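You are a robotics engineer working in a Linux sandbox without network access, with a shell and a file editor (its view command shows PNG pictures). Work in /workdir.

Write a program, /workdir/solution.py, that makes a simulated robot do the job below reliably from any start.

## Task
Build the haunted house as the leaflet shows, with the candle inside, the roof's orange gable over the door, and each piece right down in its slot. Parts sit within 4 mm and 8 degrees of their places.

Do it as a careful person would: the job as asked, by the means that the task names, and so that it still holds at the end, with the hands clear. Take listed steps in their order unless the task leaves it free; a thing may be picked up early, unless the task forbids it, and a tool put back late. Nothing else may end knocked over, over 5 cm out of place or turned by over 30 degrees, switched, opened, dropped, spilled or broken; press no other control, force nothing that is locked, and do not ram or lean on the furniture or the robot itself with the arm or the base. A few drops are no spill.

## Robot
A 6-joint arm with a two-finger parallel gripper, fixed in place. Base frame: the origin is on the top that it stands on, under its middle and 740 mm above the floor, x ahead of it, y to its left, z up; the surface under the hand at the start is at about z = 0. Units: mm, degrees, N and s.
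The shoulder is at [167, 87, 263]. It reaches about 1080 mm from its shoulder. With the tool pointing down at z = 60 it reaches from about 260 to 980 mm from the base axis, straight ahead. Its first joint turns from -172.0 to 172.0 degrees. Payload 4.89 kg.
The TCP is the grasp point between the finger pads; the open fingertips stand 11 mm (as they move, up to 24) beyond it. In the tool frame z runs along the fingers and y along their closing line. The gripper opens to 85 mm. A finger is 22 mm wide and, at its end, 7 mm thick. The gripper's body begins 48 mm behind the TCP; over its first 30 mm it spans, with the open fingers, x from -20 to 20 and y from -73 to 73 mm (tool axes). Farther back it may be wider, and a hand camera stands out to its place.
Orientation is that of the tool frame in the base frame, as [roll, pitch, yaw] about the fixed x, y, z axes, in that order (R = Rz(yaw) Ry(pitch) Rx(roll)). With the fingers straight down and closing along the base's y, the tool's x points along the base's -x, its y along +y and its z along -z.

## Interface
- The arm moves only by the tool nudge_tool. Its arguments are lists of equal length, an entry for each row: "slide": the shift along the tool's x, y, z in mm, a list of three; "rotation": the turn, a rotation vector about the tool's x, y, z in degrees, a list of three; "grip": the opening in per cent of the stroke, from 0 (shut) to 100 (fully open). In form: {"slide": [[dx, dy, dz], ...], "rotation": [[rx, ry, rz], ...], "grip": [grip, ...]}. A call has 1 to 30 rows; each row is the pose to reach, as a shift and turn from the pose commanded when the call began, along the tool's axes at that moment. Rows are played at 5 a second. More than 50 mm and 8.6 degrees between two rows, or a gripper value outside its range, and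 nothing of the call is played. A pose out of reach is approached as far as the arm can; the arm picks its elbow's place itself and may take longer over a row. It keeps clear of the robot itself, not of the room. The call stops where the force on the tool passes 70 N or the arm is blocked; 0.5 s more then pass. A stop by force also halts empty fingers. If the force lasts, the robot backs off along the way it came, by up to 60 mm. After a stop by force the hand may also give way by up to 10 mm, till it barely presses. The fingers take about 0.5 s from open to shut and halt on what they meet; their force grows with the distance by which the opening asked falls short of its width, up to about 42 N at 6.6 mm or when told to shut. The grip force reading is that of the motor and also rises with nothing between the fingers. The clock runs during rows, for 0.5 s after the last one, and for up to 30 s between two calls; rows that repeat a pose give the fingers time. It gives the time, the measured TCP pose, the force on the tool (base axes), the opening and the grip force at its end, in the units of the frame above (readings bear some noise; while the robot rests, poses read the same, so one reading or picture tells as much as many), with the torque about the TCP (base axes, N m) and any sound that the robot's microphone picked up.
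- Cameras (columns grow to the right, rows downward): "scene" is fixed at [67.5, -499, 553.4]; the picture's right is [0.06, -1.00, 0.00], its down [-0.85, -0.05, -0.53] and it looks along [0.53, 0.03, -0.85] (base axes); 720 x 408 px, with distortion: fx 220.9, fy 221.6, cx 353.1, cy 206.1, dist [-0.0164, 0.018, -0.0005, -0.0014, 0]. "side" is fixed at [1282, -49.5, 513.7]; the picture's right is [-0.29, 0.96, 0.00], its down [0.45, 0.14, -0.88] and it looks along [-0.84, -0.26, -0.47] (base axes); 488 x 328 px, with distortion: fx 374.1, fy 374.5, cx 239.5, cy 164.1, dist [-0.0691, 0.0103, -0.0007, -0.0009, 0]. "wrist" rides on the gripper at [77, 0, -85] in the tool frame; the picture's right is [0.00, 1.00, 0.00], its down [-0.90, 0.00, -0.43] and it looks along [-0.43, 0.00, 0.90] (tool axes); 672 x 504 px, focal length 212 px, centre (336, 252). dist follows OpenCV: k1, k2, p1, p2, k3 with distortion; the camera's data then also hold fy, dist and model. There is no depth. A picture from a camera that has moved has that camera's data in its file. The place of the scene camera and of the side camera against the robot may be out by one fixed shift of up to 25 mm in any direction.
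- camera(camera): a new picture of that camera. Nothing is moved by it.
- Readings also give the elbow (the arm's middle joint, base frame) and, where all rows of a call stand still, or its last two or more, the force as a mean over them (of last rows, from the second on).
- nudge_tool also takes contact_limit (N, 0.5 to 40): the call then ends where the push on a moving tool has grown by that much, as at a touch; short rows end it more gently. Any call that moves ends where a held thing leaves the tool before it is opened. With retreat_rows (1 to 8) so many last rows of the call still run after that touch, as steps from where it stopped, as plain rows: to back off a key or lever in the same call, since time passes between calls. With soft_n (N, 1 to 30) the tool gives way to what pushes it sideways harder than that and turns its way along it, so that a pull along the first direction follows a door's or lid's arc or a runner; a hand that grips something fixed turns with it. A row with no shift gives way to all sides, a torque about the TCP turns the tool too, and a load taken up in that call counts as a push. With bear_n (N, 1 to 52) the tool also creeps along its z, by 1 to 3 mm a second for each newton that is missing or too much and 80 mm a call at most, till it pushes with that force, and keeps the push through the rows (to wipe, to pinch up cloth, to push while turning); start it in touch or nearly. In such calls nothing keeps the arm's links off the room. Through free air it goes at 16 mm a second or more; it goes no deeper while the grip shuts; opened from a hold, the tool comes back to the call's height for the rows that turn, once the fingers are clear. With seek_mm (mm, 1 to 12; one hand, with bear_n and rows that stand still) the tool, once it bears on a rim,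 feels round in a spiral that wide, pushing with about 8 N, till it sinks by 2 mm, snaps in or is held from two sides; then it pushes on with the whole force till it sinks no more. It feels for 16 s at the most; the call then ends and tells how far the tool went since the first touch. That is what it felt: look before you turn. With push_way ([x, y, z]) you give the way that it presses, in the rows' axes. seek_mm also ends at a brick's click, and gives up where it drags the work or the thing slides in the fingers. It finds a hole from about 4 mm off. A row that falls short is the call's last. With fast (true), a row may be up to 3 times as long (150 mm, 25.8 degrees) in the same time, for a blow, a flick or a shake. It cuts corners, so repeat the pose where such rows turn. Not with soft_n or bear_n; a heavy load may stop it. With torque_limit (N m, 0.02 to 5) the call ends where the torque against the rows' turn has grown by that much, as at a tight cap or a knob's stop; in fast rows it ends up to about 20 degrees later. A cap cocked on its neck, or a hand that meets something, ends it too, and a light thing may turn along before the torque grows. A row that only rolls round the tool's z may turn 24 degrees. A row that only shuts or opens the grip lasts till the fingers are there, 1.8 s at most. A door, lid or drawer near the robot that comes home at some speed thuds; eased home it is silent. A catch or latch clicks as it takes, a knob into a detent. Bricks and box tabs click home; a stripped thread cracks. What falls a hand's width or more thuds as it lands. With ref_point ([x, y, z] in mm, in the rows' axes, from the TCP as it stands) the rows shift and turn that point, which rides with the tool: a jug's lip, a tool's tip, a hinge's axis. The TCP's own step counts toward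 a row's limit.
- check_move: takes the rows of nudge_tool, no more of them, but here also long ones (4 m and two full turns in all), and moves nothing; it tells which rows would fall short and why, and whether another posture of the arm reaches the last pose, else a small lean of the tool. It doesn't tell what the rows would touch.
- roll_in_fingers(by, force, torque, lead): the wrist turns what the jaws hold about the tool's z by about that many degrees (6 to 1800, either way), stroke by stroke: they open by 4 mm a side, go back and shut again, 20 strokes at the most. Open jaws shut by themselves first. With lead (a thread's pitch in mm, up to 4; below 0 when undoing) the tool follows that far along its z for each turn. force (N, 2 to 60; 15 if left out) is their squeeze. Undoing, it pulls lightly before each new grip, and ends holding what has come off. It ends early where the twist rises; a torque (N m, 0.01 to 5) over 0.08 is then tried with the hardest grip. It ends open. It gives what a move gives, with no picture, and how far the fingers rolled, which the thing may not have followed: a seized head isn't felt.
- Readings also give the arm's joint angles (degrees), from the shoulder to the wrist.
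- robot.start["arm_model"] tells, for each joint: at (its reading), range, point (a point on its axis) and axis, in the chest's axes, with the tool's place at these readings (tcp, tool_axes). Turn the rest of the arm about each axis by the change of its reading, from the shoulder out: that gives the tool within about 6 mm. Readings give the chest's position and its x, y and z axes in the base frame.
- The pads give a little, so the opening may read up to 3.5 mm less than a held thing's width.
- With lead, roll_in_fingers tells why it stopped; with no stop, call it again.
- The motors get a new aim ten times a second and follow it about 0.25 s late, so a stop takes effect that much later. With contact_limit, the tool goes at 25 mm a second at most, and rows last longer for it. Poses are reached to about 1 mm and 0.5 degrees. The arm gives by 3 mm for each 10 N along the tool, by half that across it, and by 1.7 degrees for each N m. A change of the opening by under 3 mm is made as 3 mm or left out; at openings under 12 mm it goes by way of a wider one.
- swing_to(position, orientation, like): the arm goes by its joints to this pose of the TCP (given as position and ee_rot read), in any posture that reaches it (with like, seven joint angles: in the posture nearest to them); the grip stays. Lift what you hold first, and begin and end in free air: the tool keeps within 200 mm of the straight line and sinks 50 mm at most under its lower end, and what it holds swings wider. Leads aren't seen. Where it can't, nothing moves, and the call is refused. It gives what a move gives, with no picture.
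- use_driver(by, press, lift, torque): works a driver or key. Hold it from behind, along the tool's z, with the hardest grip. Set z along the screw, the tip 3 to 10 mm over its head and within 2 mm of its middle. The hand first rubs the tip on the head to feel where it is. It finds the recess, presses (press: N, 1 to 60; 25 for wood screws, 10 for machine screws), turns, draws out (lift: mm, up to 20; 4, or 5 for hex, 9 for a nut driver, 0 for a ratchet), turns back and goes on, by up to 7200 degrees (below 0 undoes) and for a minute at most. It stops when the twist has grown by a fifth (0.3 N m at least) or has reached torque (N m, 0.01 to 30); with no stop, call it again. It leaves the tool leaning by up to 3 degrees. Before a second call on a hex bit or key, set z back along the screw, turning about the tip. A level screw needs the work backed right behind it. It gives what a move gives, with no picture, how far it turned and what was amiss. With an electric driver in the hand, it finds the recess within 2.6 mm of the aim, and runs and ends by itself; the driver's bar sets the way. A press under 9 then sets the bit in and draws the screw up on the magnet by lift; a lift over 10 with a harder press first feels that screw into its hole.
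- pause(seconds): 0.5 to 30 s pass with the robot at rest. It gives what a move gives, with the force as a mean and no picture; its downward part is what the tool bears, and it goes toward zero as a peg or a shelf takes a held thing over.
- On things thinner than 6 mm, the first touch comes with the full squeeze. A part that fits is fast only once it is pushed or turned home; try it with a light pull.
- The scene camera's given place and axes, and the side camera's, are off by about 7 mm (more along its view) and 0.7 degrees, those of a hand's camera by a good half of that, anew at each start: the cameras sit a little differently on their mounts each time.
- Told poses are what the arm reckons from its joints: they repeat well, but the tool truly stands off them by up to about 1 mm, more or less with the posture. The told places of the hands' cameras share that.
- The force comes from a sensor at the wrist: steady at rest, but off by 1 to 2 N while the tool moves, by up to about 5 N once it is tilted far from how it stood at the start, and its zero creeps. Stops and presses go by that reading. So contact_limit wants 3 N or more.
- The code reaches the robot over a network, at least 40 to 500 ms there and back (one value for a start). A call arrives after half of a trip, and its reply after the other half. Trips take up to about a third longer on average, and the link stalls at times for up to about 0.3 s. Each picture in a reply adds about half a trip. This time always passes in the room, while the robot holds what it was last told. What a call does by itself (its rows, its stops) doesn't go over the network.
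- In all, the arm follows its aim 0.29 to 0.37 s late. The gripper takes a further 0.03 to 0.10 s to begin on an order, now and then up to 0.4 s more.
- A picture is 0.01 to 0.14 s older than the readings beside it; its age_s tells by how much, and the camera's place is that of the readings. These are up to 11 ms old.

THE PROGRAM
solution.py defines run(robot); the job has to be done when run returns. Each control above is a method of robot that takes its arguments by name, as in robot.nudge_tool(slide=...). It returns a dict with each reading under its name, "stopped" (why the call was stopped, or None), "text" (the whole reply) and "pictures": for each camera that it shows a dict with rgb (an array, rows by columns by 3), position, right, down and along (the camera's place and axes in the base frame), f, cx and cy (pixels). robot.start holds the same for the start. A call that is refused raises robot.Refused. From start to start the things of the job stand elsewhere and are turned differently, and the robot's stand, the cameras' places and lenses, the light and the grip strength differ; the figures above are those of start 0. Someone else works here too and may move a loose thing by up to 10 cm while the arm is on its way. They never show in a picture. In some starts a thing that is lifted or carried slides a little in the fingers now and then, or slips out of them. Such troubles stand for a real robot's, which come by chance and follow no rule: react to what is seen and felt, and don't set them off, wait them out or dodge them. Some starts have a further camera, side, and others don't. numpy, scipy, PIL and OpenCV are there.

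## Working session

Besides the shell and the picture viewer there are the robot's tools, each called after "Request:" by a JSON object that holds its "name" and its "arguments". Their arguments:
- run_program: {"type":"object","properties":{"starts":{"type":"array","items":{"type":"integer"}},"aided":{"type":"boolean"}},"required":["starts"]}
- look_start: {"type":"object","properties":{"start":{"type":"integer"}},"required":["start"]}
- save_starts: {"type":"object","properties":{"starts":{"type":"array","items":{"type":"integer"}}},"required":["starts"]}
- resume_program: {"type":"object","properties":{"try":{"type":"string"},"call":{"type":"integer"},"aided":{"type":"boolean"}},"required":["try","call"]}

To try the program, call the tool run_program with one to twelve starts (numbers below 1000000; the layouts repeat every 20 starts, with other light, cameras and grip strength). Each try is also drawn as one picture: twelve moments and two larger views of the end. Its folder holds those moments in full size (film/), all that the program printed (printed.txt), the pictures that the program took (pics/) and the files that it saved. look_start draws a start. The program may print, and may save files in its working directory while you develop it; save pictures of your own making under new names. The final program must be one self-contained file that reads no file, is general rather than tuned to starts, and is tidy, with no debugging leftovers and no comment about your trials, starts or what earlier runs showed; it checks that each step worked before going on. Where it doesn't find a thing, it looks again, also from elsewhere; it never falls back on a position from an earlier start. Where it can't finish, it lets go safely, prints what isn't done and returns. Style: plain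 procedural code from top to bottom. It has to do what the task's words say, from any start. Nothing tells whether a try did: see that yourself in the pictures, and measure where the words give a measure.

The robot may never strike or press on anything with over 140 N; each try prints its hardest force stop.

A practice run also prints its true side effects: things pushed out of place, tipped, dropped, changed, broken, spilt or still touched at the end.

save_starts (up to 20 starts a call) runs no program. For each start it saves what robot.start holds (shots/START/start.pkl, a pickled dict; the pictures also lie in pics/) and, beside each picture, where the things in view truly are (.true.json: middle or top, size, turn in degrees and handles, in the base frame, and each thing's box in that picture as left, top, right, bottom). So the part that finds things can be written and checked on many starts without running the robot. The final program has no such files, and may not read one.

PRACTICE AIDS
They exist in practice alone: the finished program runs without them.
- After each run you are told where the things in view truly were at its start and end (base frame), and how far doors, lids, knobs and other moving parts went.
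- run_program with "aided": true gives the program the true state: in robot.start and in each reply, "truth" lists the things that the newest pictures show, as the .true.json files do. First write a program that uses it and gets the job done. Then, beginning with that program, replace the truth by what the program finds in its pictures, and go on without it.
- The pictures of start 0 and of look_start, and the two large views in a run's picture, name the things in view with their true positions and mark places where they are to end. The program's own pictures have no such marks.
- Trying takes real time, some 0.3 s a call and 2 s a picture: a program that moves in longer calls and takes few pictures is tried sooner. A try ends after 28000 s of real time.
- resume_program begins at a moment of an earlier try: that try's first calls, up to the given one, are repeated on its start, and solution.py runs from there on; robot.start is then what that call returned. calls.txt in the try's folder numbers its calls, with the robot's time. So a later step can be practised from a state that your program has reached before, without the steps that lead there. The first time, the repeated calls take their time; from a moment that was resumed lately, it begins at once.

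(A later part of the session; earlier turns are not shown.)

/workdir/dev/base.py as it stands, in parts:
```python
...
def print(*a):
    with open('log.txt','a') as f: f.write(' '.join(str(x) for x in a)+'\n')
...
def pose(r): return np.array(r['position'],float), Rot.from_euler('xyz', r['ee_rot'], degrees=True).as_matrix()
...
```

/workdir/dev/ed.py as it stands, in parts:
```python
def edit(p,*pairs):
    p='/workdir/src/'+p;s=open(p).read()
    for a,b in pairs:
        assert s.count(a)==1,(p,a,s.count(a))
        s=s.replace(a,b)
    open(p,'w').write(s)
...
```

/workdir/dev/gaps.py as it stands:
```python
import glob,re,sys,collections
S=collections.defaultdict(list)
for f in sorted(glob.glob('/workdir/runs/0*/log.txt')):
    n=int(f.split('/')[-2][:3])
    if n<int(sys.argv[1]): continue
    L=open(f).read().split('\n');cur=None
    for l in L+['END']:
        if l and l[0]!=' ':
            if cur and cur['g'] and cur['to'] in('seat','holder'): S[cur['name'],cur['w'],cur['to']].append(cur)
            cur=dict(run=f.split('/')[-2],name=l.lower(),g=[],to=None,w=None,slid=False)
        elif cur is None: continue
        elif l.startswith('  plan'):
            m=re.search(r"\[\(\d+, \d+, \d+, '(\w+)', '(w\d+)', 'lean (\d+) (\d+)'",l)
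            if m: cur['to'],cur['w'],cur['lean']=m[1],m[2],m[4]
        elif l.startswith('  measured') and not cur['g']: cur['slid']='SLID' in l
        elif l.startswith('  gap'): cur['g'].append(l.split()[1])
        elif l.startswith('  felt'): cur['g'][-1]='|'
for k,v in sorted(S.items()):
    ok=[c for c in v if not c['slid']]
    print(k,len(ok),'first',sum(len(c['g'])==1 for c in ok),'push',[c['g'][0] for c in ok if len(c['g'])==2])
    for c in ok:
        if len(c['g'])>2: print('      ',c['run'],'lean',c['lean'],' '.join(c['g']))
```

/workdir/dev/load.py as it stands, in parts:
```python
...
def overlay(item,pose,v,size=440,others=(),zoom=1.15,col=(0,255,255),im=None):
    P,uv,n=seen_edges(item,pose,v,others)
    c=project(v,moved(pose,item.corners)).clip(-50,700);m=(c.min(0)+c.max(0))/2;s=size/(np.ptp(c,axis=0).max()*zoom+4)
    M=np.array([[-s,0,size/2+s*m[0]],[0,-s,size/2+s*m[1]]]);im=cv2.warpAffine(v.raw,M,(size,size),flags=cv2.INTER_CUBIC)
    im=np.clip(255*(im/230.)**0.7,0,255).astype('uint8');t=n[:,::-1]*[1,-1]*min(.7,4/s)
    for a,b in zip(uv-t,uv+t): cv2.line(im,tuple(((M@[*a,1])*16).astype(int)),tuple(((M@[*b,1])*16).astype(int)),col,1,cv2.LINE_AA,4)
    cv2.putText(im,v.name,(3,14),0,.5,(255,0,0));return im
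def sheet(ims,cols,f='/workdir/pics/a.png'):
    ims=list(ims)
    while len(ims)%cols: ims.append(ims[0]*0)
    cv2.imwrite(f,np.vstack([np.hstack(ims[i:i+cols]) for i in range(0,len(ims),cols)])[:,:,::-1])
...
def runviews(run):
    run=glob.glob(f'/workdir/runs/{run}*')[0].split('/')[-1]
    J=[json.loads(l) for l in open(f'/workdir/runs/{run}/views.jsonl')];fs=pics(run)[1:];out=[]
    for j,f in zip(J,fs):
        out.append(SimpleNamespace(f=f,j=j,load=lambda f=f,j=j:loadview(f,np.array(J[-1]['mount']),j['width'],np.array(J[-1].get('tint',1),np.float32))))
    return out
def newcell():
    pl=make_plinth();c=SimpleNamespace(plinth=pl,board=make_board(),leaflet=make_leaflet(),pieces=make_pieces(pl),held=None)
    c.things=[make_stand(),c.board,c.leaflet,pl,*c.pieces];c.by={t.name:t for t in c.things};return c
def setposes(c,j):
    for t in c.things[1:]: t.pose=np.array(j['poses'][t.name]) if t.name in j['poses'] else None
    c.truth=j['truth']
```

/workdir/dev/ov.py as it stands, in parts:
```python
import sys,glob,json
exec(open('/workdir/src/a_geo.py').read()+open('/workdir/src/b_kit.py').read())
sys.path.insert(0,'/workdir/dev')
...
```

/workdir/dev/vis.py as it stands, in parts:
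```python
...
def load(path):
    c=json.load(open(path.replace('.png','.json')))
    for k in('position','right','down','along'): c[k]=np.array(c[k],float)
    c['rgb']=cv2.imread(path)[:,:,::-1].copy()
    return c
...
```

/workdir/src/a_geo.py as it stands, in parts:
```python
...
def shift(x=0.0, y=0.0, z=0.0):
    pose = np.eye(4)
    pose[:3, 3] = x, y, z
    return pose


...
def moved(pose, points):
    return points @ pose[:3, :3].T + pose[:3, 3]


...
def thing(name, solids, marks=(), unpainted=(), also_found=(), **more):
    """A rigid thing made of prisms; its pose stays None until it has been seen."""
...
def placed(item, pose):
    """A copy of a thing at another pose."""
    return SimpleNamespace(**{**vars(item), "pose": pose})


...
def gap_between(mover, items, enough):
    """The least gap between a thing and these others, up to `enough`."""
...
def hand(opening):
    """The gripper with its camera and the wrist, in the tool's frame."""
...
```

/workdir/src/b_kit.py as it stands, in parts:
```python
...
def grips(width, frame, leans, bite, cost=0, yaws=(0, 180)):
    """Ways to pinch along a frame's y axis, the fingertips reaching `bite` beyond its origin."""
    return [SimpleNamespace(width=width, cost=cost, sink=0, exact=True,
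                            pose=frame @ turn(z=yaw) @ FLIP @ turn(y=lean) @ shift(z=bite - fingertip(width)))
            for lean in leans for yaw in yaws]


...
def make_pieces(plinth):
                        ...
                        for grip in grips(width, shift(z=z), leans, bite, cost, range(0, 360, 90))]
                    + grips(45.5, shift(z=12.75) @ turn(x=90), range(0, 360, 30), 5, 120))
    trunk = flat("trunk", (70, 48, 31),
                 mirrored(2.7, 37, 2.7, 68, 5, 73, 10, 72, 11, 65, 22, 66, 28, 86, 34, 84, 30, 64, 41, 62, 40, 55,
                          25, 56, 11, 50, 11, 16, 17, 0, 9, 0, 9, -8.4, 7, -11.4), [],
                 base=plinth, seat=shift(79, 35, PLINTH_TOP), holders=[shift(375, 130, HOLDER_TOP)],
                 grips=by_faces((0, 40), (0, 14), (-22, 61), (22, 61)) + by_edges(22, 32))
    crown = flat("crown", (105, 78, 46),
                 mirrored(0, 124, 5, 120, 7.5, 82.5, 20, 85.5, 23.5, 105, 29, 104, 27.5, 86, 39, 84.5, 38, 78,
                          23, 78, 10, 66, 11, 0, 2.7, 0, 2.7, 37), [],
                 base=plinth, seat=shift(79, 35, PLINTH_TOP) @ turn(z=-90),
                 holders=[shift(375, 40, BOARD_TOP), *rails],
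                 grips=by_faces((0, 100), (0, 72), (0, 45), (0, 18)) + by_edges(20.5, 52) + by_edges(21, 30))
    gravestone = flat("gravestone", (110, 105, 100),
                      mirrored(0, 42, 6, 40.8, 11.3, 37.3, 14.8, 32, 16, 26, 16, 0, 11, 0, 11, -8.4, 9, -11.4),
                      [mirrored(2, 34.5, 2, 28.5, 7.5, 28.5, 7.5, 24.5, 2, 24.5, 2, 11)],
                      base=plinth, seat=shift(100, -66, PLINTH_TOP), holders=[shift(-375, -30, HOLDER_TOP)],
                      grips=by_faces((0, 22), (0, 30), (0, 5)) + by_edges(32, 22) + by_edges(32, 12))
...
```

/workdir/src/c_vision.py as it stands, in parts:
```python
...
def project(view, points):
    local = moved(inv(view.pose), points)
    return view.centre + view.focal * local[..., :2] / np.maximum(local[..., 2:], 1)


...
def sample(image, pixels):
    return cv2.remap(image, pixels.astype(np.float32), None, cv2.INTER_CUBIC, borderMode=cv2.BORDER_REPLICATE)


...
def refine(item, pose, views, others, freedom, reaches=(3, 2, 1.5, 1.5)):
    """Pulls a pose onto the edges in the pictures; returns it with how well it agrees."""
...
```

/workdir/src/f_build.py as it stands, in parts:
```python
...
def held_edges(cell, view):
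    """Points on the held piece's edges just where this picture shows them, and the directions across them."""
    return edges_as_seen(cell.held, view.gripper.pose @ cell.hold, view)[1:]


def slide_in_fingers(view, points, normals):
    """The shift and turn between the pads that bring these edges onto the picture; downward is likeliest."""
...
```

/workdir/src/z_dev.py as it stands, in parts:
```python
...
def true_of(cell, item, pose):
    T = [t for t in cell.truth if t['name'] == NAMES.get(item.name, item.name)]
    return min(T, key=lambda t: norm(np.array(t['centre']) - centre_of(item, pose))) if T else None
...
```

```bash
cd /workdir; awk '/^CROWN/{n++} n>=1' runs/031_start152/log.txt | cut -c1-260 | grep -v "inspect\|short\|update" | sed -n 1,62p
```

```text
CROWN
  confirm crown fit 0.70 paint 0.87 board (-0.3 1.9 -0.1 | -0.0 0.0 -0.7) err [ 0.6 -0.1 -0.1] yaw -0.8 tilt 0/0
  plan crown tested 4 2 [(24, 0, 0, 'seat', 'w5', 'lean 0 0', 'room 8.0 8.0')]
  shut F=[-0.8, -0.3, 1.7] w=4.8 g=32 off (0.3 -0.2 -0.2 | 0.0 0.2 -0.1)
  gripped ok d=[-0.4 -0.3 -0. ] tilt 0/0 w=4.8
   stopped F=[-0.7, -0.4, 1.5] w=0.0 g=25 STOP stopped in row 13: the held thing left the tool; the commanded pose is now the measured one
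   SOUND ['heard: thud']
SETBACK the crown slipped out of the fingers
CROWN
  search crown 113 [ 382. -100.    0.] [0.7, 0.7, 0.7, 0.7]
  confirm crown fit 0.71 paint 0.92 loose (0.3 -1.3 -0.2 | -0.2 0.1 2.0) err [-0.4  0.3 -1.1] yaw -0.1 tilt 90/90
  plan crown tested 919 11 [(24, 753, 8, 'table', 'w21', 'lean 0 0', 'room 3.2 4.0'), (8, 1235, 0, 'seat', 'w21', 'lean 45 45', 'room 4.0 5.3')]
  hover crown 0.66 (-0.3 0.0 -0.0 | 0.0 -0.0 -0.0)
  met F=[-0.1, -0.9, 3.3] w=34.0 g=0 STOP off (-0.6 -0.2 -4.2 | 0.2 -0.0 0.2)
SETBACK the fingers met something near the crown
CROWN
  confirm crown fit 0.69 paint 0.89 loose (0.0 0.2 -0.1 | 0.0 -0.0 0.6) err [-0.3  0.2 -0.9] yaw -0.1 tilt 90/90
  plan crown tested 913 12 [(24, 749, 8, 'table', 'w21', 'lean 1 0', 'room 3.2 4.0'), (8, 1235, 0, 'seat', 'w21', 'lean 45 45', 'room 4.0 5.3')]
  hover crown 0.68 (-0.4 0.0 0.0 | 0.0 -0.0 0.0)
  met F=[-1.0, -0.3, 4.1] w=34.0 g=0 STOP off (0.0 -0.0 -3.8 | -0.2 0.2 -0.0)
SETBACK the fingers met something near the crown
CROWN
  confirm crown fit 0.67 paint 0.91 loose (-0.1 0.2 0.1 | 0.1 -0.1 -1.8) err [-0.3  0.4 -0.8] yaw -0.2 tilt 90/90
  plan crown tested 910 16 [(24, 745, 8, 'table', 'w21', 'lean 1 0', 'room 3.4 4.0'), (8, 1235, 0, 'seat', 'w21', 'lean 45 45', 'room 4.0 5.3')]
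  hover crown 0.65 (-0.4 -0.0 0.3 | 0.0 -0.0 0.0)
  met F=[-0.3, 0.4, 3.5] w=34.0 g=0 STOP off (-0.2 0.1 -3.4 | -0.1 -0.3 -0.2)
SETBACK the fingers met something near the crown
CROWN
  confirm crown fit 0.72 paint 0.90 loose (0.0 -0.6 -0.0 | -0.1 0.0 1.2) err [-0.3  0.3 -1.2] yaw -0.2 tilt 90/90
  plan crown tested 1031 19 [(24, 752, 22, 'table', 'w21', 'lean 0 0', 'room 3.0 4.0'), (22, 1232, 0, 'seat', 'w21', 'lean 45 45', 'room 4.0 5.3')]
  hover crown 0.69 (0.5 -0.0 0.4 | -0.0 -0.0 0.0)
  met F=[-0.7, -0.8, 3.6] w=34.4 g=0 STOP off (0.3 0.2 -3.9 | 0.1 0.2 0.0)
SETBACK the fingers met something near the crown
CROWN
  confirm crown fit 0.69 paint 0.89 loose (-0.1 0.4 -0.2 | 0.1 0.2 0.4) err [-0.3  0.1 -0.9] yaw 0.1 tilt 90/90
  plan crown tested 1014 16 [(24, 748, 22, 'table', 'w21', 'lean 1 0', 'room 3.3 4.0'), (22, 1232, 0, 'seat', 'w21', 'lean 45 45', 'room 4.0 5.3')]
  hover crown 0.69 (0.2 -0.0 0.1 | 0.0 0.0 -0.0)
  met F=[-1.5, 0.0, 3.7] w=34.0 g=0 STOP off (-0.0 -0.4 -3.4 | 0.1 -0.1 -0.2)
SETBACK the fingers met something near the crown
CROWN
  confirm crown fit 0.71 paint 0.89 loose (0.1 -0.1 0.1 | -0.1 0.0 0.1) err [-0.4  0.1 -0.9] yaw 0.1 tilt 90/90
  plan crown tested 1076 16 [(24, 744, 16, 'table', 'w21', 'lean 1 0', 'room 3.1 4.0'), (16, 1228, 0, 'seat', 'w21', 'lean 30 60', 'room 4.0 7.1')]
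  hover crown 0.69 (0.3 -0.0 -0.0 | -0.0 0.0 0.0)
  met F=[-1.4, -0.5, 2.8] w=34.4 g=0 STOP off (-0.2 -0.5 -3.7 | -0.1 0.0 -0.1)
SETBACK the fingers met something near the crown
CROWN
  confirm crown fit 0.70 paint 0.90 loose (-0.2 0.2 0.1 | 0.1 -0.0 -1.2) err [-0.3  0.3 -0.9] yaw 0.1 tilt 90/90
  plan crown tested 1123 19 [(24, 753, 8, 'table', 'w21', 'lean 0 0', 'room 3.5 4.0'), (8, 1235, 0, 'seat', 'w21', 'lean 45 45', 'room 4.0 5.3')]
  hover crown 0.66 (-0.4 -0.0 -0.0 | -0.0 0.0 0.0)
  met F=[-1.6, -0.1, 3.4] w=34.0 g=0 STOP off (-0.6 -0.4 -3.8 | 0.1 0.1 0.2)
SETBACK the fingers met something near the crown
SKIP crown
GRAVESTONE
  confirm gravestone fit 0.86 paint 0.78 board (-0.0 0.1 -0.2 | -0.5 0.1 -0.4) err [ 0.2 -0.3  0.1] yaw -0.5 tilt 1/0
  plan gravestone tested 4 2 [(20, 0, 0, 'seat', 'w5', 'lean 0 0', 'room 8.0 8.0')]
  shut F=[-1.4, -0.3, 2.1] w=4.8 g=32 off (-0.2 0.5 -0.1 | 0.3 0.0 0.1)
  gripped ok d=[-0.  -0.3  0.3] tilt 0/0 w=4.8
  over seat ok d=[-0.  -0.8  0.2] tilt 0/0 w=5.2
  measured ok d=[-0.  -0.8  0.2] tilt 0/0 w=5.2
  gap -0.5 (-0.6 0.2 0.5 | 0.0 -0.0 -0.0) F=[-1.8, 0.1, 1.8] w=4.8 g=32 STOP
GRAVESTONE
  confirm gravestone fit 0.83 paint 0.46 plinth (-0.2 -0.4 -0.3 | -0.5 -0.2 -0.1) err [-0.8  0.7 -0. ] yaw -0.1 tilt 1/0
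```

```bash
cd /workdir; awk '/^RIGHT FENCE/{n++} n>=1' runs/031_start142/log.txt | cut -c1-200 | grep -v "inspect\|short" | sed -n 1,75p; grep -B8 -A5 "plinth is not" runs/031_start142/log.txt | cut -c1-200; echo; grep -B6 -A3 "did not get" runs/031_start171/log.txt | cut -c1-200; python dev/gaps.py 31
```

```text
RIGHT FENCE
  confirm right fence fit 0.58 paint 0.38 board (0.1 0.0 -1.7 | -0.3 0.1 -0.1) err [-0.4 -0.1 -1.9] yaw -0.2 tilt 0/0
  plan right fence tested 45 2 [(20, 214, 1, 'seat', 'w60', 'lean 15 15', 'room 7.5 5.5')]
  shut F=[1.8, 1.6, 0.4] w=60.0 g=26 off (-0.1 -0.0 -0.6 | 0.1 0.1 0.1)
  gripped ok d=[-0.2  0.4 -0.1] tilt 0/0 w=60.0
  over seat ok d=[ 0.2 -0.1 -0.4] tilt 0/0 w=60.0
  slide (-0.0 0.0 2.0 | 0.0 -4.0 -0.0) 209
  measured SLID d=[ 1.1 -0.1 -2.4] tilt 4/0 w=60.0
   update plinth 0.89 (-0.2 0.0 0.0 | 0.0 0.0 0.0) err [ 0.2 -0.3  0. ] yaw -0.0 tilt 0/0
  gap 9.2 (-2.1 0.3 -9.0 | 0.1 -0.0 -0.0) F=[0.7, 0.8, -0.5] w=60.0 g=26 STOP
  gap 8.5 (-1.8 0.1 -8.4 | -0.0 -0.0 -0.0) F=[0.6, 0.8, -0.1] w=60.0 g=26 STOP
  gap -3.1 (1.1 0.3 2.9 | -0.1 0.0 -0.0) F=[0.7, 0.7, 0.4] w=60.0 g=26 STOP
  felt SLID d=[ 1.6 -0.5 -0.1] tilt 0/6 w=60.0
  over seat SLID d=[ 1.5 -0.5  0.1] tilt 0/6 w=60.0
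  slide (0.0 0.0 0.0 | -0.0 -0.0 -0.0) 219
  measured SLID d=[ 1.5 -0.5  0.1] tilt 0/6 w=60.0
   update plinth 0.89 (0.2 -0.2 0.0 | 0.0 0.0 0.0) err [-0.1 -0.3  0. ] yaw -0.0 tilt 0/0
  gap 11.7 (-2.1 0.1 -11.5 | -0.0 -0.0 -0.0) F=[0.1, 1.1, 1.3] w=60.0 g=25 STOP
  gap 11.0 (-2.5 -0.3 -10.7 | -0.1 -0.0 -0.0) F=[0.5, 0.4, 0.8] w=60.0 g=26 STOP
  gap 11.1 (-1.8 -0.1 -11.0 | -0.1 -0.0 -0.0) F=[0.2, 0.8, 0.1] w=60.0 g=26 STOP
  gap 11.2 (-1.8 0.3 -11.1 | -0.0 -0.1 -0.0) F=[0.3, 1.1, 0.5] w=60.0 g=26 STOP
  gap 11.1 (-2.1 0.2 -10.9 | 0.2 0.3 -0.1) F=[0.9, 0.9, 0.7] w=60.0 g=26 STOP
  gap 11.0 (-1.8 -0.4 -10.9 | -0.1 -0.1 -0.0) F=[0.6, 0.9, 1.2] w=60.0 g=26 STOP
  gap 10.4 (-2.4 0.2 -10.1 | -0.1 -0.1 -0.0) F=[0.7, 0.0, -0.2] w=60.0 g=25 STOP
  gap -1.1 (0.1 -0.2 1.1 | 0.1 0.1 0.2) F=[0.5, 0.8, 0.4] w=60.0 g=25 STOP
  felt SLID d=[ 1.5  0.8 -0.1] tilt 0/8 w=60.0
  over seat SLID d=[ 1.  -0.2 -0.2] tilt 0/8 w=60.0
  slide (0.0 0.0 -0.0 | -0.0 -0.0 0.0) 216
  measured SLID d=[ 1.  -0.2 -0.2] tilt 0/8 w=60.0
   update plinth 0.88 (-0.1 0.1 0.0 | 0.0 0.0 -0.1) err [ 0.1 -0.3  0. ] yaw -0.1 tilt 0/0
  gap 11.3 (-1.9 0.7 -11.2 | -0.0 0.1 -0.2) F=[0.7, 1.4, 1.3] w=60.0 g=26 STOP
  gap 11.4 (-2.1 -0.3 -11.2 | 0.3 -0.3 -0.2) F=[1.4, 0.8, 1.9] w=60.0 g=26 STOP
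  gap 11.1 (-2.8 -0.2 -10.8 | 0.1 0.1 0.3) F=[0.6, 0.0, 0.0] w=60.0 g=26 STOP
  gap 11.3 (-2.3 -0.3 -11.1 | -0.1 0.0 -0.2) F=[1.3, 1.0, 0.2] w=60.0 g=26 STOP
  gap 11.1 (-2.0 -0.0 -10.9 | -0.1 0.0 -0.2) F=[0.2, 0.0, 0.9] w=60.0 g=26 STOP
  gap 11.1 (-1.9 0.5 -11.0 | -0.0 -0.0 0.3) F=[0.9, 0.6, 1.0] w=60.0 g=26 STOP
  gap 11.0 (-1.9 -0.4 -10.9 | -0.1 0.0 -0.2) F=[0.4, 0.0, 0.3] w=60.0 g=25 STOP
  gap 11.1 (-2.0 0.1 -10.9 | 0.3 -0.4 0.3) F=[0.6, 0.1, 0.1] w=60.0 g=26 STOP
  gap 10.4 (-2.2 -0.2 -10.2 | -0.0 0.3 -0.2) F=[0.2, 0.7, -0.6] w=60.0 g=26 STOP
  gap 10.2 (-1.3 0.0 -10.2 | -0.3 -0.1 -0.1) F=[0.2, 0.9, 1.2] w=60.0 g=26 STOP
  gap 10.2 (-2.8 0.5 -9.9 | 0.2 0.3 0.3) F=[-0.1, 0.5, -0.2] w=60.0 g=26 STOP
  gap 10.3 (-1.6 -0.4 -10.2 | 0.1 -0.4 -0.1) F=[-0.5, 0.7, 2.9] w=60.0 g=26 STOP
  gap 10.1 (-2.1 -0.1 -9.9 | -0.0 0.3 -0.1) F=[0.2, 0.8, 0.7] w=60.0 g=26 STOP
  gap 10.0 (-1.7 0.2 -9.9 | 0.3 -0.1 -0.2) F=[0.4, 1.3, 0.3] w=60.0 g=25 STOP
  gap 10.2 (-2.1 0.2 -10.0 | -0.4 -0.1 -0.1) F=[-1.2, 1.2, 2.9] w=60.0 g=26 STOP
  gap 9.6 (-1.9 -0.2 -9.4 | 0.1 0.2 0.3) F=[0.5, 0.5, 0.3] w=60.0 g=26 STOP
  gap 10.0 (-2.0 -0.1 -9.8 | 0.4 -0.0 -0.2) F=[0.1, 0.7, -0.3] w=60.0 g=26 STOP
  gap 9.3 (-1.4 0.0 -9.2 | -0.2 -0.2 -0.1) F=[0.1, 0.9, -0.7] w=60.0 g=26 STOP
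SETBACK the right fence would not go down into its place
  over seat SLID d=[ 0.4  0.6 -1.9] tilt 0/13 w=60.0
  slide (-2.0 0.0 -2.0 | -0.0 2.0 -0.0) 216
  measured SLID d=[2.  0.6 0.1] tilt 2/13 w=60.0
   update board 0.66 (0.5 0.4 0.0 | 0.0 0.0 0.0) err [-0.6 -1.1  0. ] yaw -0.1 tilt 0/0
  gap 11.8 (-2.4 -0.4 -11.6 | -0.1 -0.2 -0.1) F=[1.0, 1.1, 0.3] w=60.0 g=26 STOP
  gap 11.5 (-3.2 0.1 -11.1 | -0.0 -0.0 -0.1) F=[0.4, 0.6, 0.1] w=60.0 g=25 STOP
  gap 0.1 (-0.2 -0.2 -0.1 | -0.0 -0.0 -0.0) F=[0.6, 0.3, 0.0] w=60.0 g=26 STOP
  felt SLID d=[ 1.8  0.2 -0.2] tilt 0/10 w=60.0
  over seat SLID d=[ 1.9  0.6 -0.3] tilt 0/10 w=60.0
  slide (0.0 0.0 0.0 | 0.0 0.0 -0.0) 199
  measured SLID d=[ 1.9  0.6 -0.3] tilt 0/10 w=60.0
   update board 0.68 (-0.4 -0.4 0.0 | 0.0 0.0 -0.0) err [-0.6 -0.5  0. ] yaw -0.1 tilt 0/0
  gap 11.4 (-2.4 0.3 -11.1 | -0.0 -0.0 -0.1) F=[0.6, 1.1, 0.2] w=60.0 g=25 STOP
  gap 11.3 (-2.5 0.1 -11.0 | 0.1 0.1 0.4) F=[1.2, 0.7, 0.4] w=60.0 g=26 STOP
  gap 11.3 (-2.2 -0.1 -11.1 | -0.0 0.1 -0.1) F=[0.1, 0.8, 0.1] w=60.0 g=26 STOP
  gap 11.3 (-2.3 0.0 -11.1 | -0.0 0.1 -0.1) F=[0.0, 1.1, -0.2] w=60.0 g=26 STOP
  gap 11.2 (-3.0 -0.0 -10.8 | -0.0 0.1 -0.1) F=[1.4, 0.8, 0.1] w=60.0 g=25 STOP
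  gap 11.4 (-2.2 -0.4 -11.2 | -0.0 -0.4 -0.1) F=[1.0, 0.9, 0.5] w=60.0 g=26 STOP
  gap 11.0 (-2.6 -0.0 -10.7 | 0.2 -0.0 -0.1) F=[0.9, 0.9, 0.0] w=60.0 g=26 STOP
  gap -0.3 (0.2 0.2 0.3 | -0.0 -0.0 0.0) F=[0.6, 0.8, 0.3] w=60.0 g=26 STOP
  felt SLID d=[ 1.9  0.3 -0.2] tilt 0/10 w=60.0
  over seat SLID d=[ 2.1  0.6 -0.6] tilt 0/10 w=60.0
  slide (0.0 0.0 0.0 | 0.0 4.0 0.0) 205
  measured SLID d=[ 1.5  0.6 -0.7] tilt 4/10 w=60.0
   update board 0.67 (-0.1 0.1 0.0 | 0.0 0.0 0.1) err [-0.5 -0.5  0. ] yaw -0.0 tilt 0/0
  gap 11.6 (-3.1 -0.2 -11.2 | 0.0 -0.0 0.1) F=[1.4, 1.4, 0.8] w=60.0 g=26 STOP
  plan roof tested 4 2 [(41, 7, 0, 'seat', 'w18', 'lean 0 0', 'room 8.0 8.0')]
  hover roof 0.72 (-0.3 -0.9 -0.0 | 0.0 -0.0 -0.0)
  shut F=[0.6, 0.4, -0.1] w=18.0 g=26 off (0.2 -0.1 0.4 | 0.1 0.2 -0.2)
  gripped SLID d=[58.3 -1.   0.2] tilt 0/0 w=18.0
  over seat SLID d=[58.1 -0.4  0.4] tilt 0/0 w=18.0
  slide (-0.0 0.0 0.0 | 0.0 -2.0 -0.0) 102
  measured SLID d=[58.1 -0.4  0.4] tilt 0/0 w=18.0
   update plinth 0.31 (-0.4 0.0 0.0 | 0.0 0.0 0.1) err [-0.5 -0.4  0. ] yaw 0.0 tilt 0/0
SETBACK the plinth is not where it was
  over seat SLID d=[57.4 -0.1  0.9] tilt 0/0 w=18.0
  slide (0.0 0.0 -1.0 | -0.0 -0.0 -0.0) 102
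  measured SLID d=[57.4 -0.1  0.9] tilt 0/0 w=18.0
  gap -0.1 (-0.8 -0.4 0.1 | -0.1 0.1 0.2) F=[0.5, 0.6, -0.6] w=18.0 g=26 STOP
   update plinth 0.81 (-0.0 -0.0 0.0 | 0.0 0.0 -0.0) err [-0.8 -0.6  0. ] yaw -0.0 tilt 0/0

  confirm bat fit 0.51 paint 0.58 roof (0.0 0.4 0.6 | -1.2 -1.0 0.7) err [-0.5 -0.5  1. ] yaw 0.6 tilt 2/0
CHIMNEY
  confirm chimney fit 0.51 paint 0.74 loose (-0.6 -1.4 1.0 | -7.3 0.5 0.2) err [-1.1 -1.1 -1.6] yaw -0.8 tilt 2/0
  plan chimney tested 4 2 [(38, 1, 1, 'seat', 'w24', 'lean 2 0', 'room 8.0 8.0')]
  hover chimney 0.61 (0.0 -0.5 0.0 | -0.0 0.0 -0.0)
  shut F=[-0.2, -0.5, -0.1] w=0.0 g=25 off (-0.1 0.3 -0.8 | -0.1 0.0 -0.2)
SETBACK the fingers did not get the chimney
   update plinth 0.85 (0.0 0.2 0.0 | 0.0 0.0 0.0) err [-0.8  0.1  0. ] yaw -0.1 tilt 0/0
  inspect roof 0.72 share 1.34 True err [-0.9  0.1  0.1] yaw -0.1 tilt 0/0
  inspect bat 0.44 share 1.26 True err [-0.8  0.1  0.4] yaw -0.1 tilt 0/0
('bat', 'w5', 'seat') 7 first 7 push []
('candle', 'w36', 'seat') 8 first 8 push []
('chimney', 'w24', 'seat') 7 first 7 push []
('crown', 'w5', 'seat') 5 first 5 push []
('door wall', 'w5', 'seat') 7 first 7 push []
('ghost', 'w41', 'holder') 5 first 5 push []
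('ghost', 'w5', 'holder') 1 first 1 push []
('ghost', 'w5', 'seat') 5 first 4 push ['9.5']
('gravestone', 'w5', 'seat') 8 first 6 push ['9.7', '9.3']
('left fence', 'w59', 'seat') 1 first 0 push ['10.7']
('left fence', 'w60', 'seat') 7 first 4 push ['11.2', '9.5', '9.9']
('left wall', 'w5', 'holder') 1 first 1 push []
('left wall', 'w5', 'seat') 7 first 7 push []
('left wall', 'w77', 'holder') 1 first 1 push []
('right fence', 'w60', 'seat') 8 first 5 push ['9.8', '11.4']
       031_start144 lean 15 10.6 9.3 | 10.1 10.7 10.3 10.3 -1.0
('right wall', 'w5', 'holder') 1 first 1 push []
('right wall', 'w5', 'seat') 8 first 8 push []
('roof', 'w18', 'seat') 8 first 7 push []
       031_start163 lean 0 4.3 4.3 | 0.2
('trunk', 'w5', 'seat') 7 first 6 push ['9.6']
('window wall', 'w5', 'seat') 8 first 7 push ['9.1']
```

```bash
cd /workdir; export OMP_NUM_THREADS=1 OPENBLAS_NUM_THREADS=1; cat > dev/t20.py <<'E'
exec(open('/workdir/dev/load.py').read())
V=runviews('031_start152');c=newcell()
k=115;print([(v.j['n'],round(v.j['width']),round(v.j['tool'][2][3])) for v in V[112:122]])
setposes(c,V[k].j);p=c.by['crown'];g=p.grips[753];print(g.width,g.cost,g.pose.round(1))
tool=p.pose@g.pose;h=placed(thing('h',hand(34).solids[:2]),tool)
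ims=[]
for v in V[113:116]:
    w=v.load();im=overlay(p,p.pose,w,440,[],1.3);ims.append(im)
for v in V[113:116]:
    w=v.load();ims.append(overlay(h,tool,w,440,[],2.0))
print(gap_between(h,[p],9),gap_between(placed(hand(34),shift(z=4)@tool),[c.board],9))
sheet(ims,3)
E
python dev/t20.py
```

```text
[(113, 85, 224), (114, 85, 147), (115, 85, 147), (116, 34, 105), (117, 85, 295), (118, 85, 294), (119, 85, 294), (120, 85, 146), (121, 85, 146), (122, 34, 105)]
21 92.4 [[-0.  -1.  -0.   0. ]
 [-0.   0.  -1.  21.8]
 [ 1.  -0.  -0.   8. ]
 [ 0.   0.   0.   1. ]]
6.0 4.0821576420972665
```

View /workdir/pics/a.png

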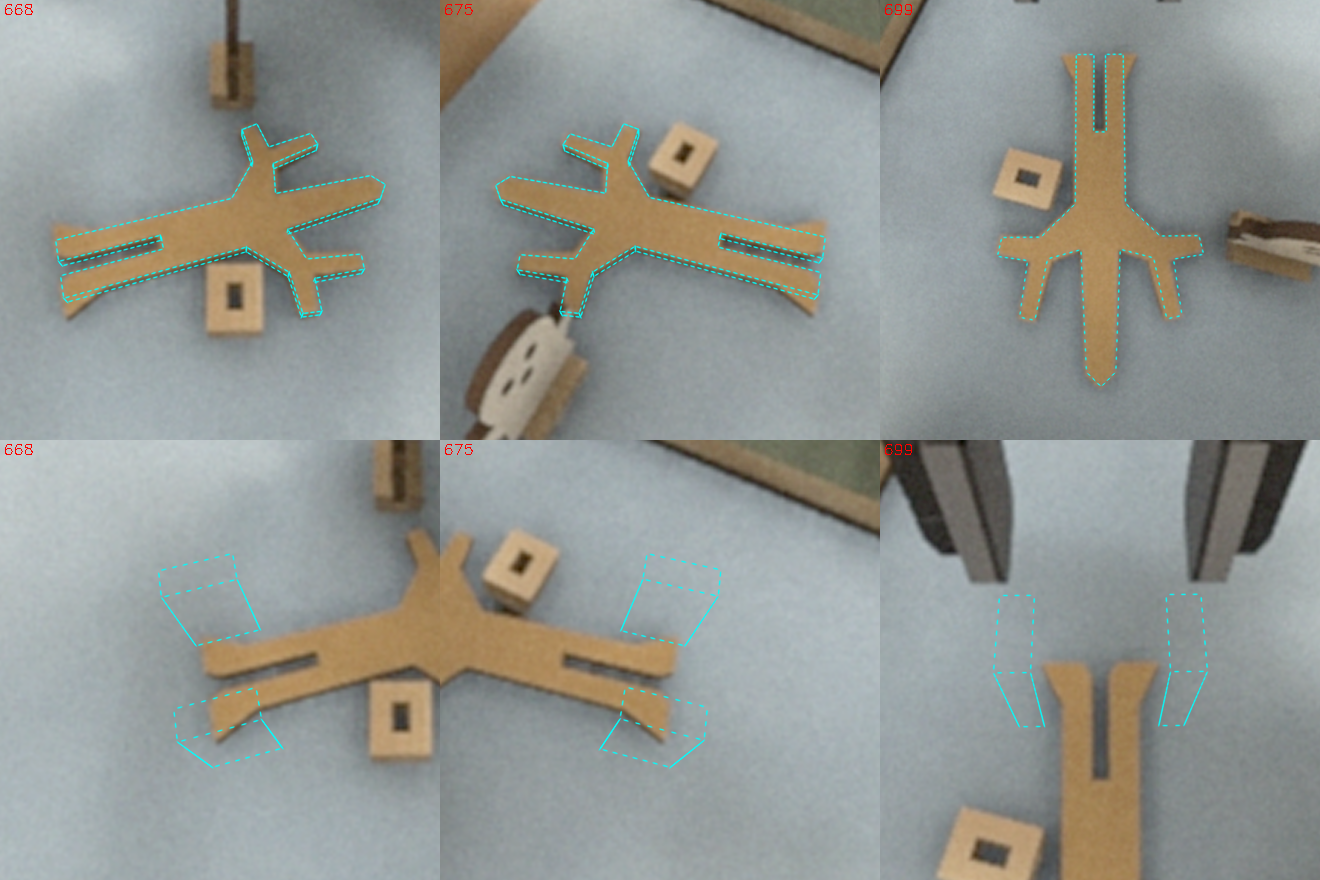

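```bash
cd /workdir; export OMP_NUM_THREADS=1 OPENBLAS_NUM_THREADS=1; cat > dev/t21.py <<'E'
exec(open('/workdir/dev/load.py').read())
c=newcell();best={}
for f in sorted(glob.glob('/workdir/runs/0*/views.jsonl')):
    run=f.split('/')[-2]
    if int(run[:3])<20: continue
    try: V=runviews(run)
    except Exception: continue
    for v in V:
        if v.j['width']>84 or v.j['held']: continue
        tool=np.array(v.j['tool'])
        for n,P in v.j['poses'].items():
            P=np.array(P);p=c.by.get(n)
            if p is None or not getattr(p,'flat',0) or abs(P[2,1])<.97: continue
            m=moved(P,p.middle);l=moved(inv(tool),m)
            if abs(l[1])<40 and 40<l[2]<130 and abs(l[0])<70:
                key=n.split()[-1] if n.split()[0] in('left','right') else n
                s=abs(tool[2,2])+l[0]/300
                if key not in best or s>best[key][0]: best[key]=(s,v,n,P,run)
ims=[]
for key,(s,v,n,P,run) in best.items():
    p=c.by[n];w=v.load();P,fit=refine(p,P,[w],[],np.array([5,5,0,0,0,5.]))
    side=np.sign(P[2,1]);S=440;k=S/(np.ptp(p.corners,axis=0).max()+16)
    gx,gz=np.meshgrid((np.arange(S)-S/2)/k,p.middle[2]-(np.arange(S)-S/2)/k)
    im=sample(w.raw,project(w,moved(P,np.dstack([gx,gx*0+2.5*side,gz]))));im=np.clip(255*(im/230.)**0.7,0,255).astype('uint8')
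    o=p.solids[0].corners[:len(p.solids[0].corners)//2];q=np.column_stack([S/2+o[:,0]*k,S/2-(o[:,2]-p.middle[2])*k])
    cv2.polylines(im,[(q*16).astype(np.int32)],True,(0,255,255),1,cv2.LINE_AA,4);cv2.putText(im,'%s %s k=%.2f'%(n,run,k),(3,14),0,.45,(255,0,0));ims.append(im)
print(best.keys());sheet(ims,3)
E
python dev/t21.py
```

```text
dict_keys(['ghost', 'door wall', 'trunk', 'crown', 'gravestone', 'fence', 'bat'])
```

View /workdir/pics/a.png

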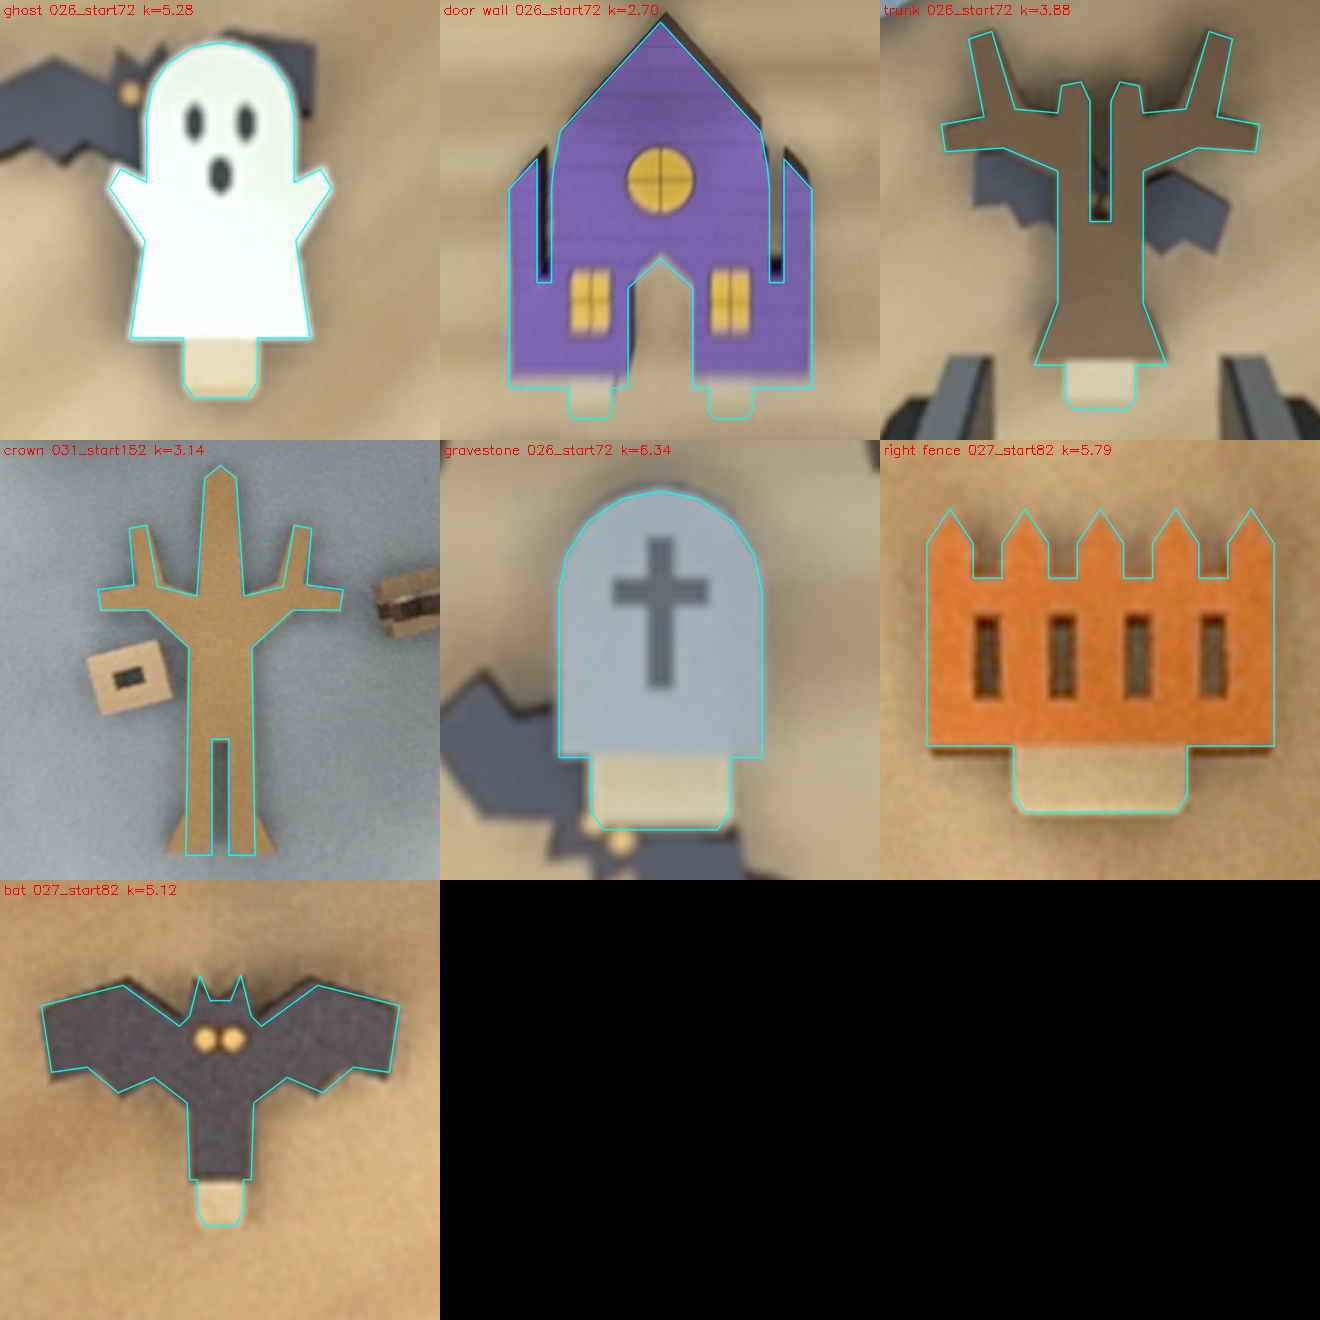

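```bash
cd /workdir; export OMP_NUM_THREADS=1 OPENBLAS_NUM_THREADS=1; python - <<'E'
exec(open('dev/ed.py').read())
edit('b_kit.py',("""7.5, 82.5, 20, 85.5, 23.5, 105, 29, 104, 27.5, 86, 39, 84.5, 38, 78,
                          23, 78, 10, 66, 11, 0, 2.7, 0, 2.7, 37), [],""","""7.5, 82.5, 18.7, 85.3, 22.5, 105, 28.5, 104, 27, 86, 39, 84.5, 38, 78,
                          23, 78, 10, 66, 11, 13, 17, 0, 4.5, 0, 2.7, 3, 2.7, 37), [],"""))
E
cat > dev/t22.py <<'E'
exec(open('/workdir/dev/load.py').read())
import pickle
c=newcell();rows=[]
PIV=np.array([30,0,30,0,20,0.])
def inhand_view(w):
    t=inv(w.gripper.pose);return SimpleNamespace(**{**vars(w),'pose':t@w.pose,'gripper':placed(w.gripper,np.eye(4))})
for f in sorted(glob.glob('/workdir/runs/0*/views.jsonl')):
    run=f.split('/')[-2]
    if int(run[:3])<24: continue
    try: V=runviews(run)
    except Exception: continue
    ref=None
    for i,v in enumerate(V):
        n=v.j['held']
        if not n: ref=None;continue
        if v.j['width']<8: continue
        p=c.by[n];w=v.load();wt=inhand_view(w);c.truth=v.j['truth'];tool=np.array(v.j['tool'])
        if ref is None:
            h0=np.array(v.j['hold']);c.held,c.hold=p,h0;pts,nr=held_edges(c,w);s0,f0=refine(p,h0,[wt],[],PIV,(2,1.5,1.5));ref=1
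            rows.append(dict(run=run,n=v.j['n'],name=n,first=True,h0=h0,s0=s0,f0=f0,tool=tool,truth=true_of(c,p,tool@h0)));continue
        if len(pts)<6: continue
        coarse=slide_in_fingers(w,pts,nr)@h0
        a,fa=refine(p,coarse@inv(h0)@s0,[wt],[],PIV,(2,1.5,1.5));b,fb=refine(p,s0,[wt],[],PIV,(2,1.5,1.5))
        rows.append(dict(run=run,n=v.j['n'],name=n,first=False,h0=h0,s0=s0,f0=f0,coarse=coarse,a=a,fa=fa,b=b,fb=fb,tool=tool,truth=true_of(c,p,tool@h0)))
pickle.dump(rows,open('/workdir/dev/holds.pkl','wb'));print(len(rows))
E
time python dev/t22.py
```

```text
521
real	2m49.073s
user	2m45.726s
sys	0m2.523s
```

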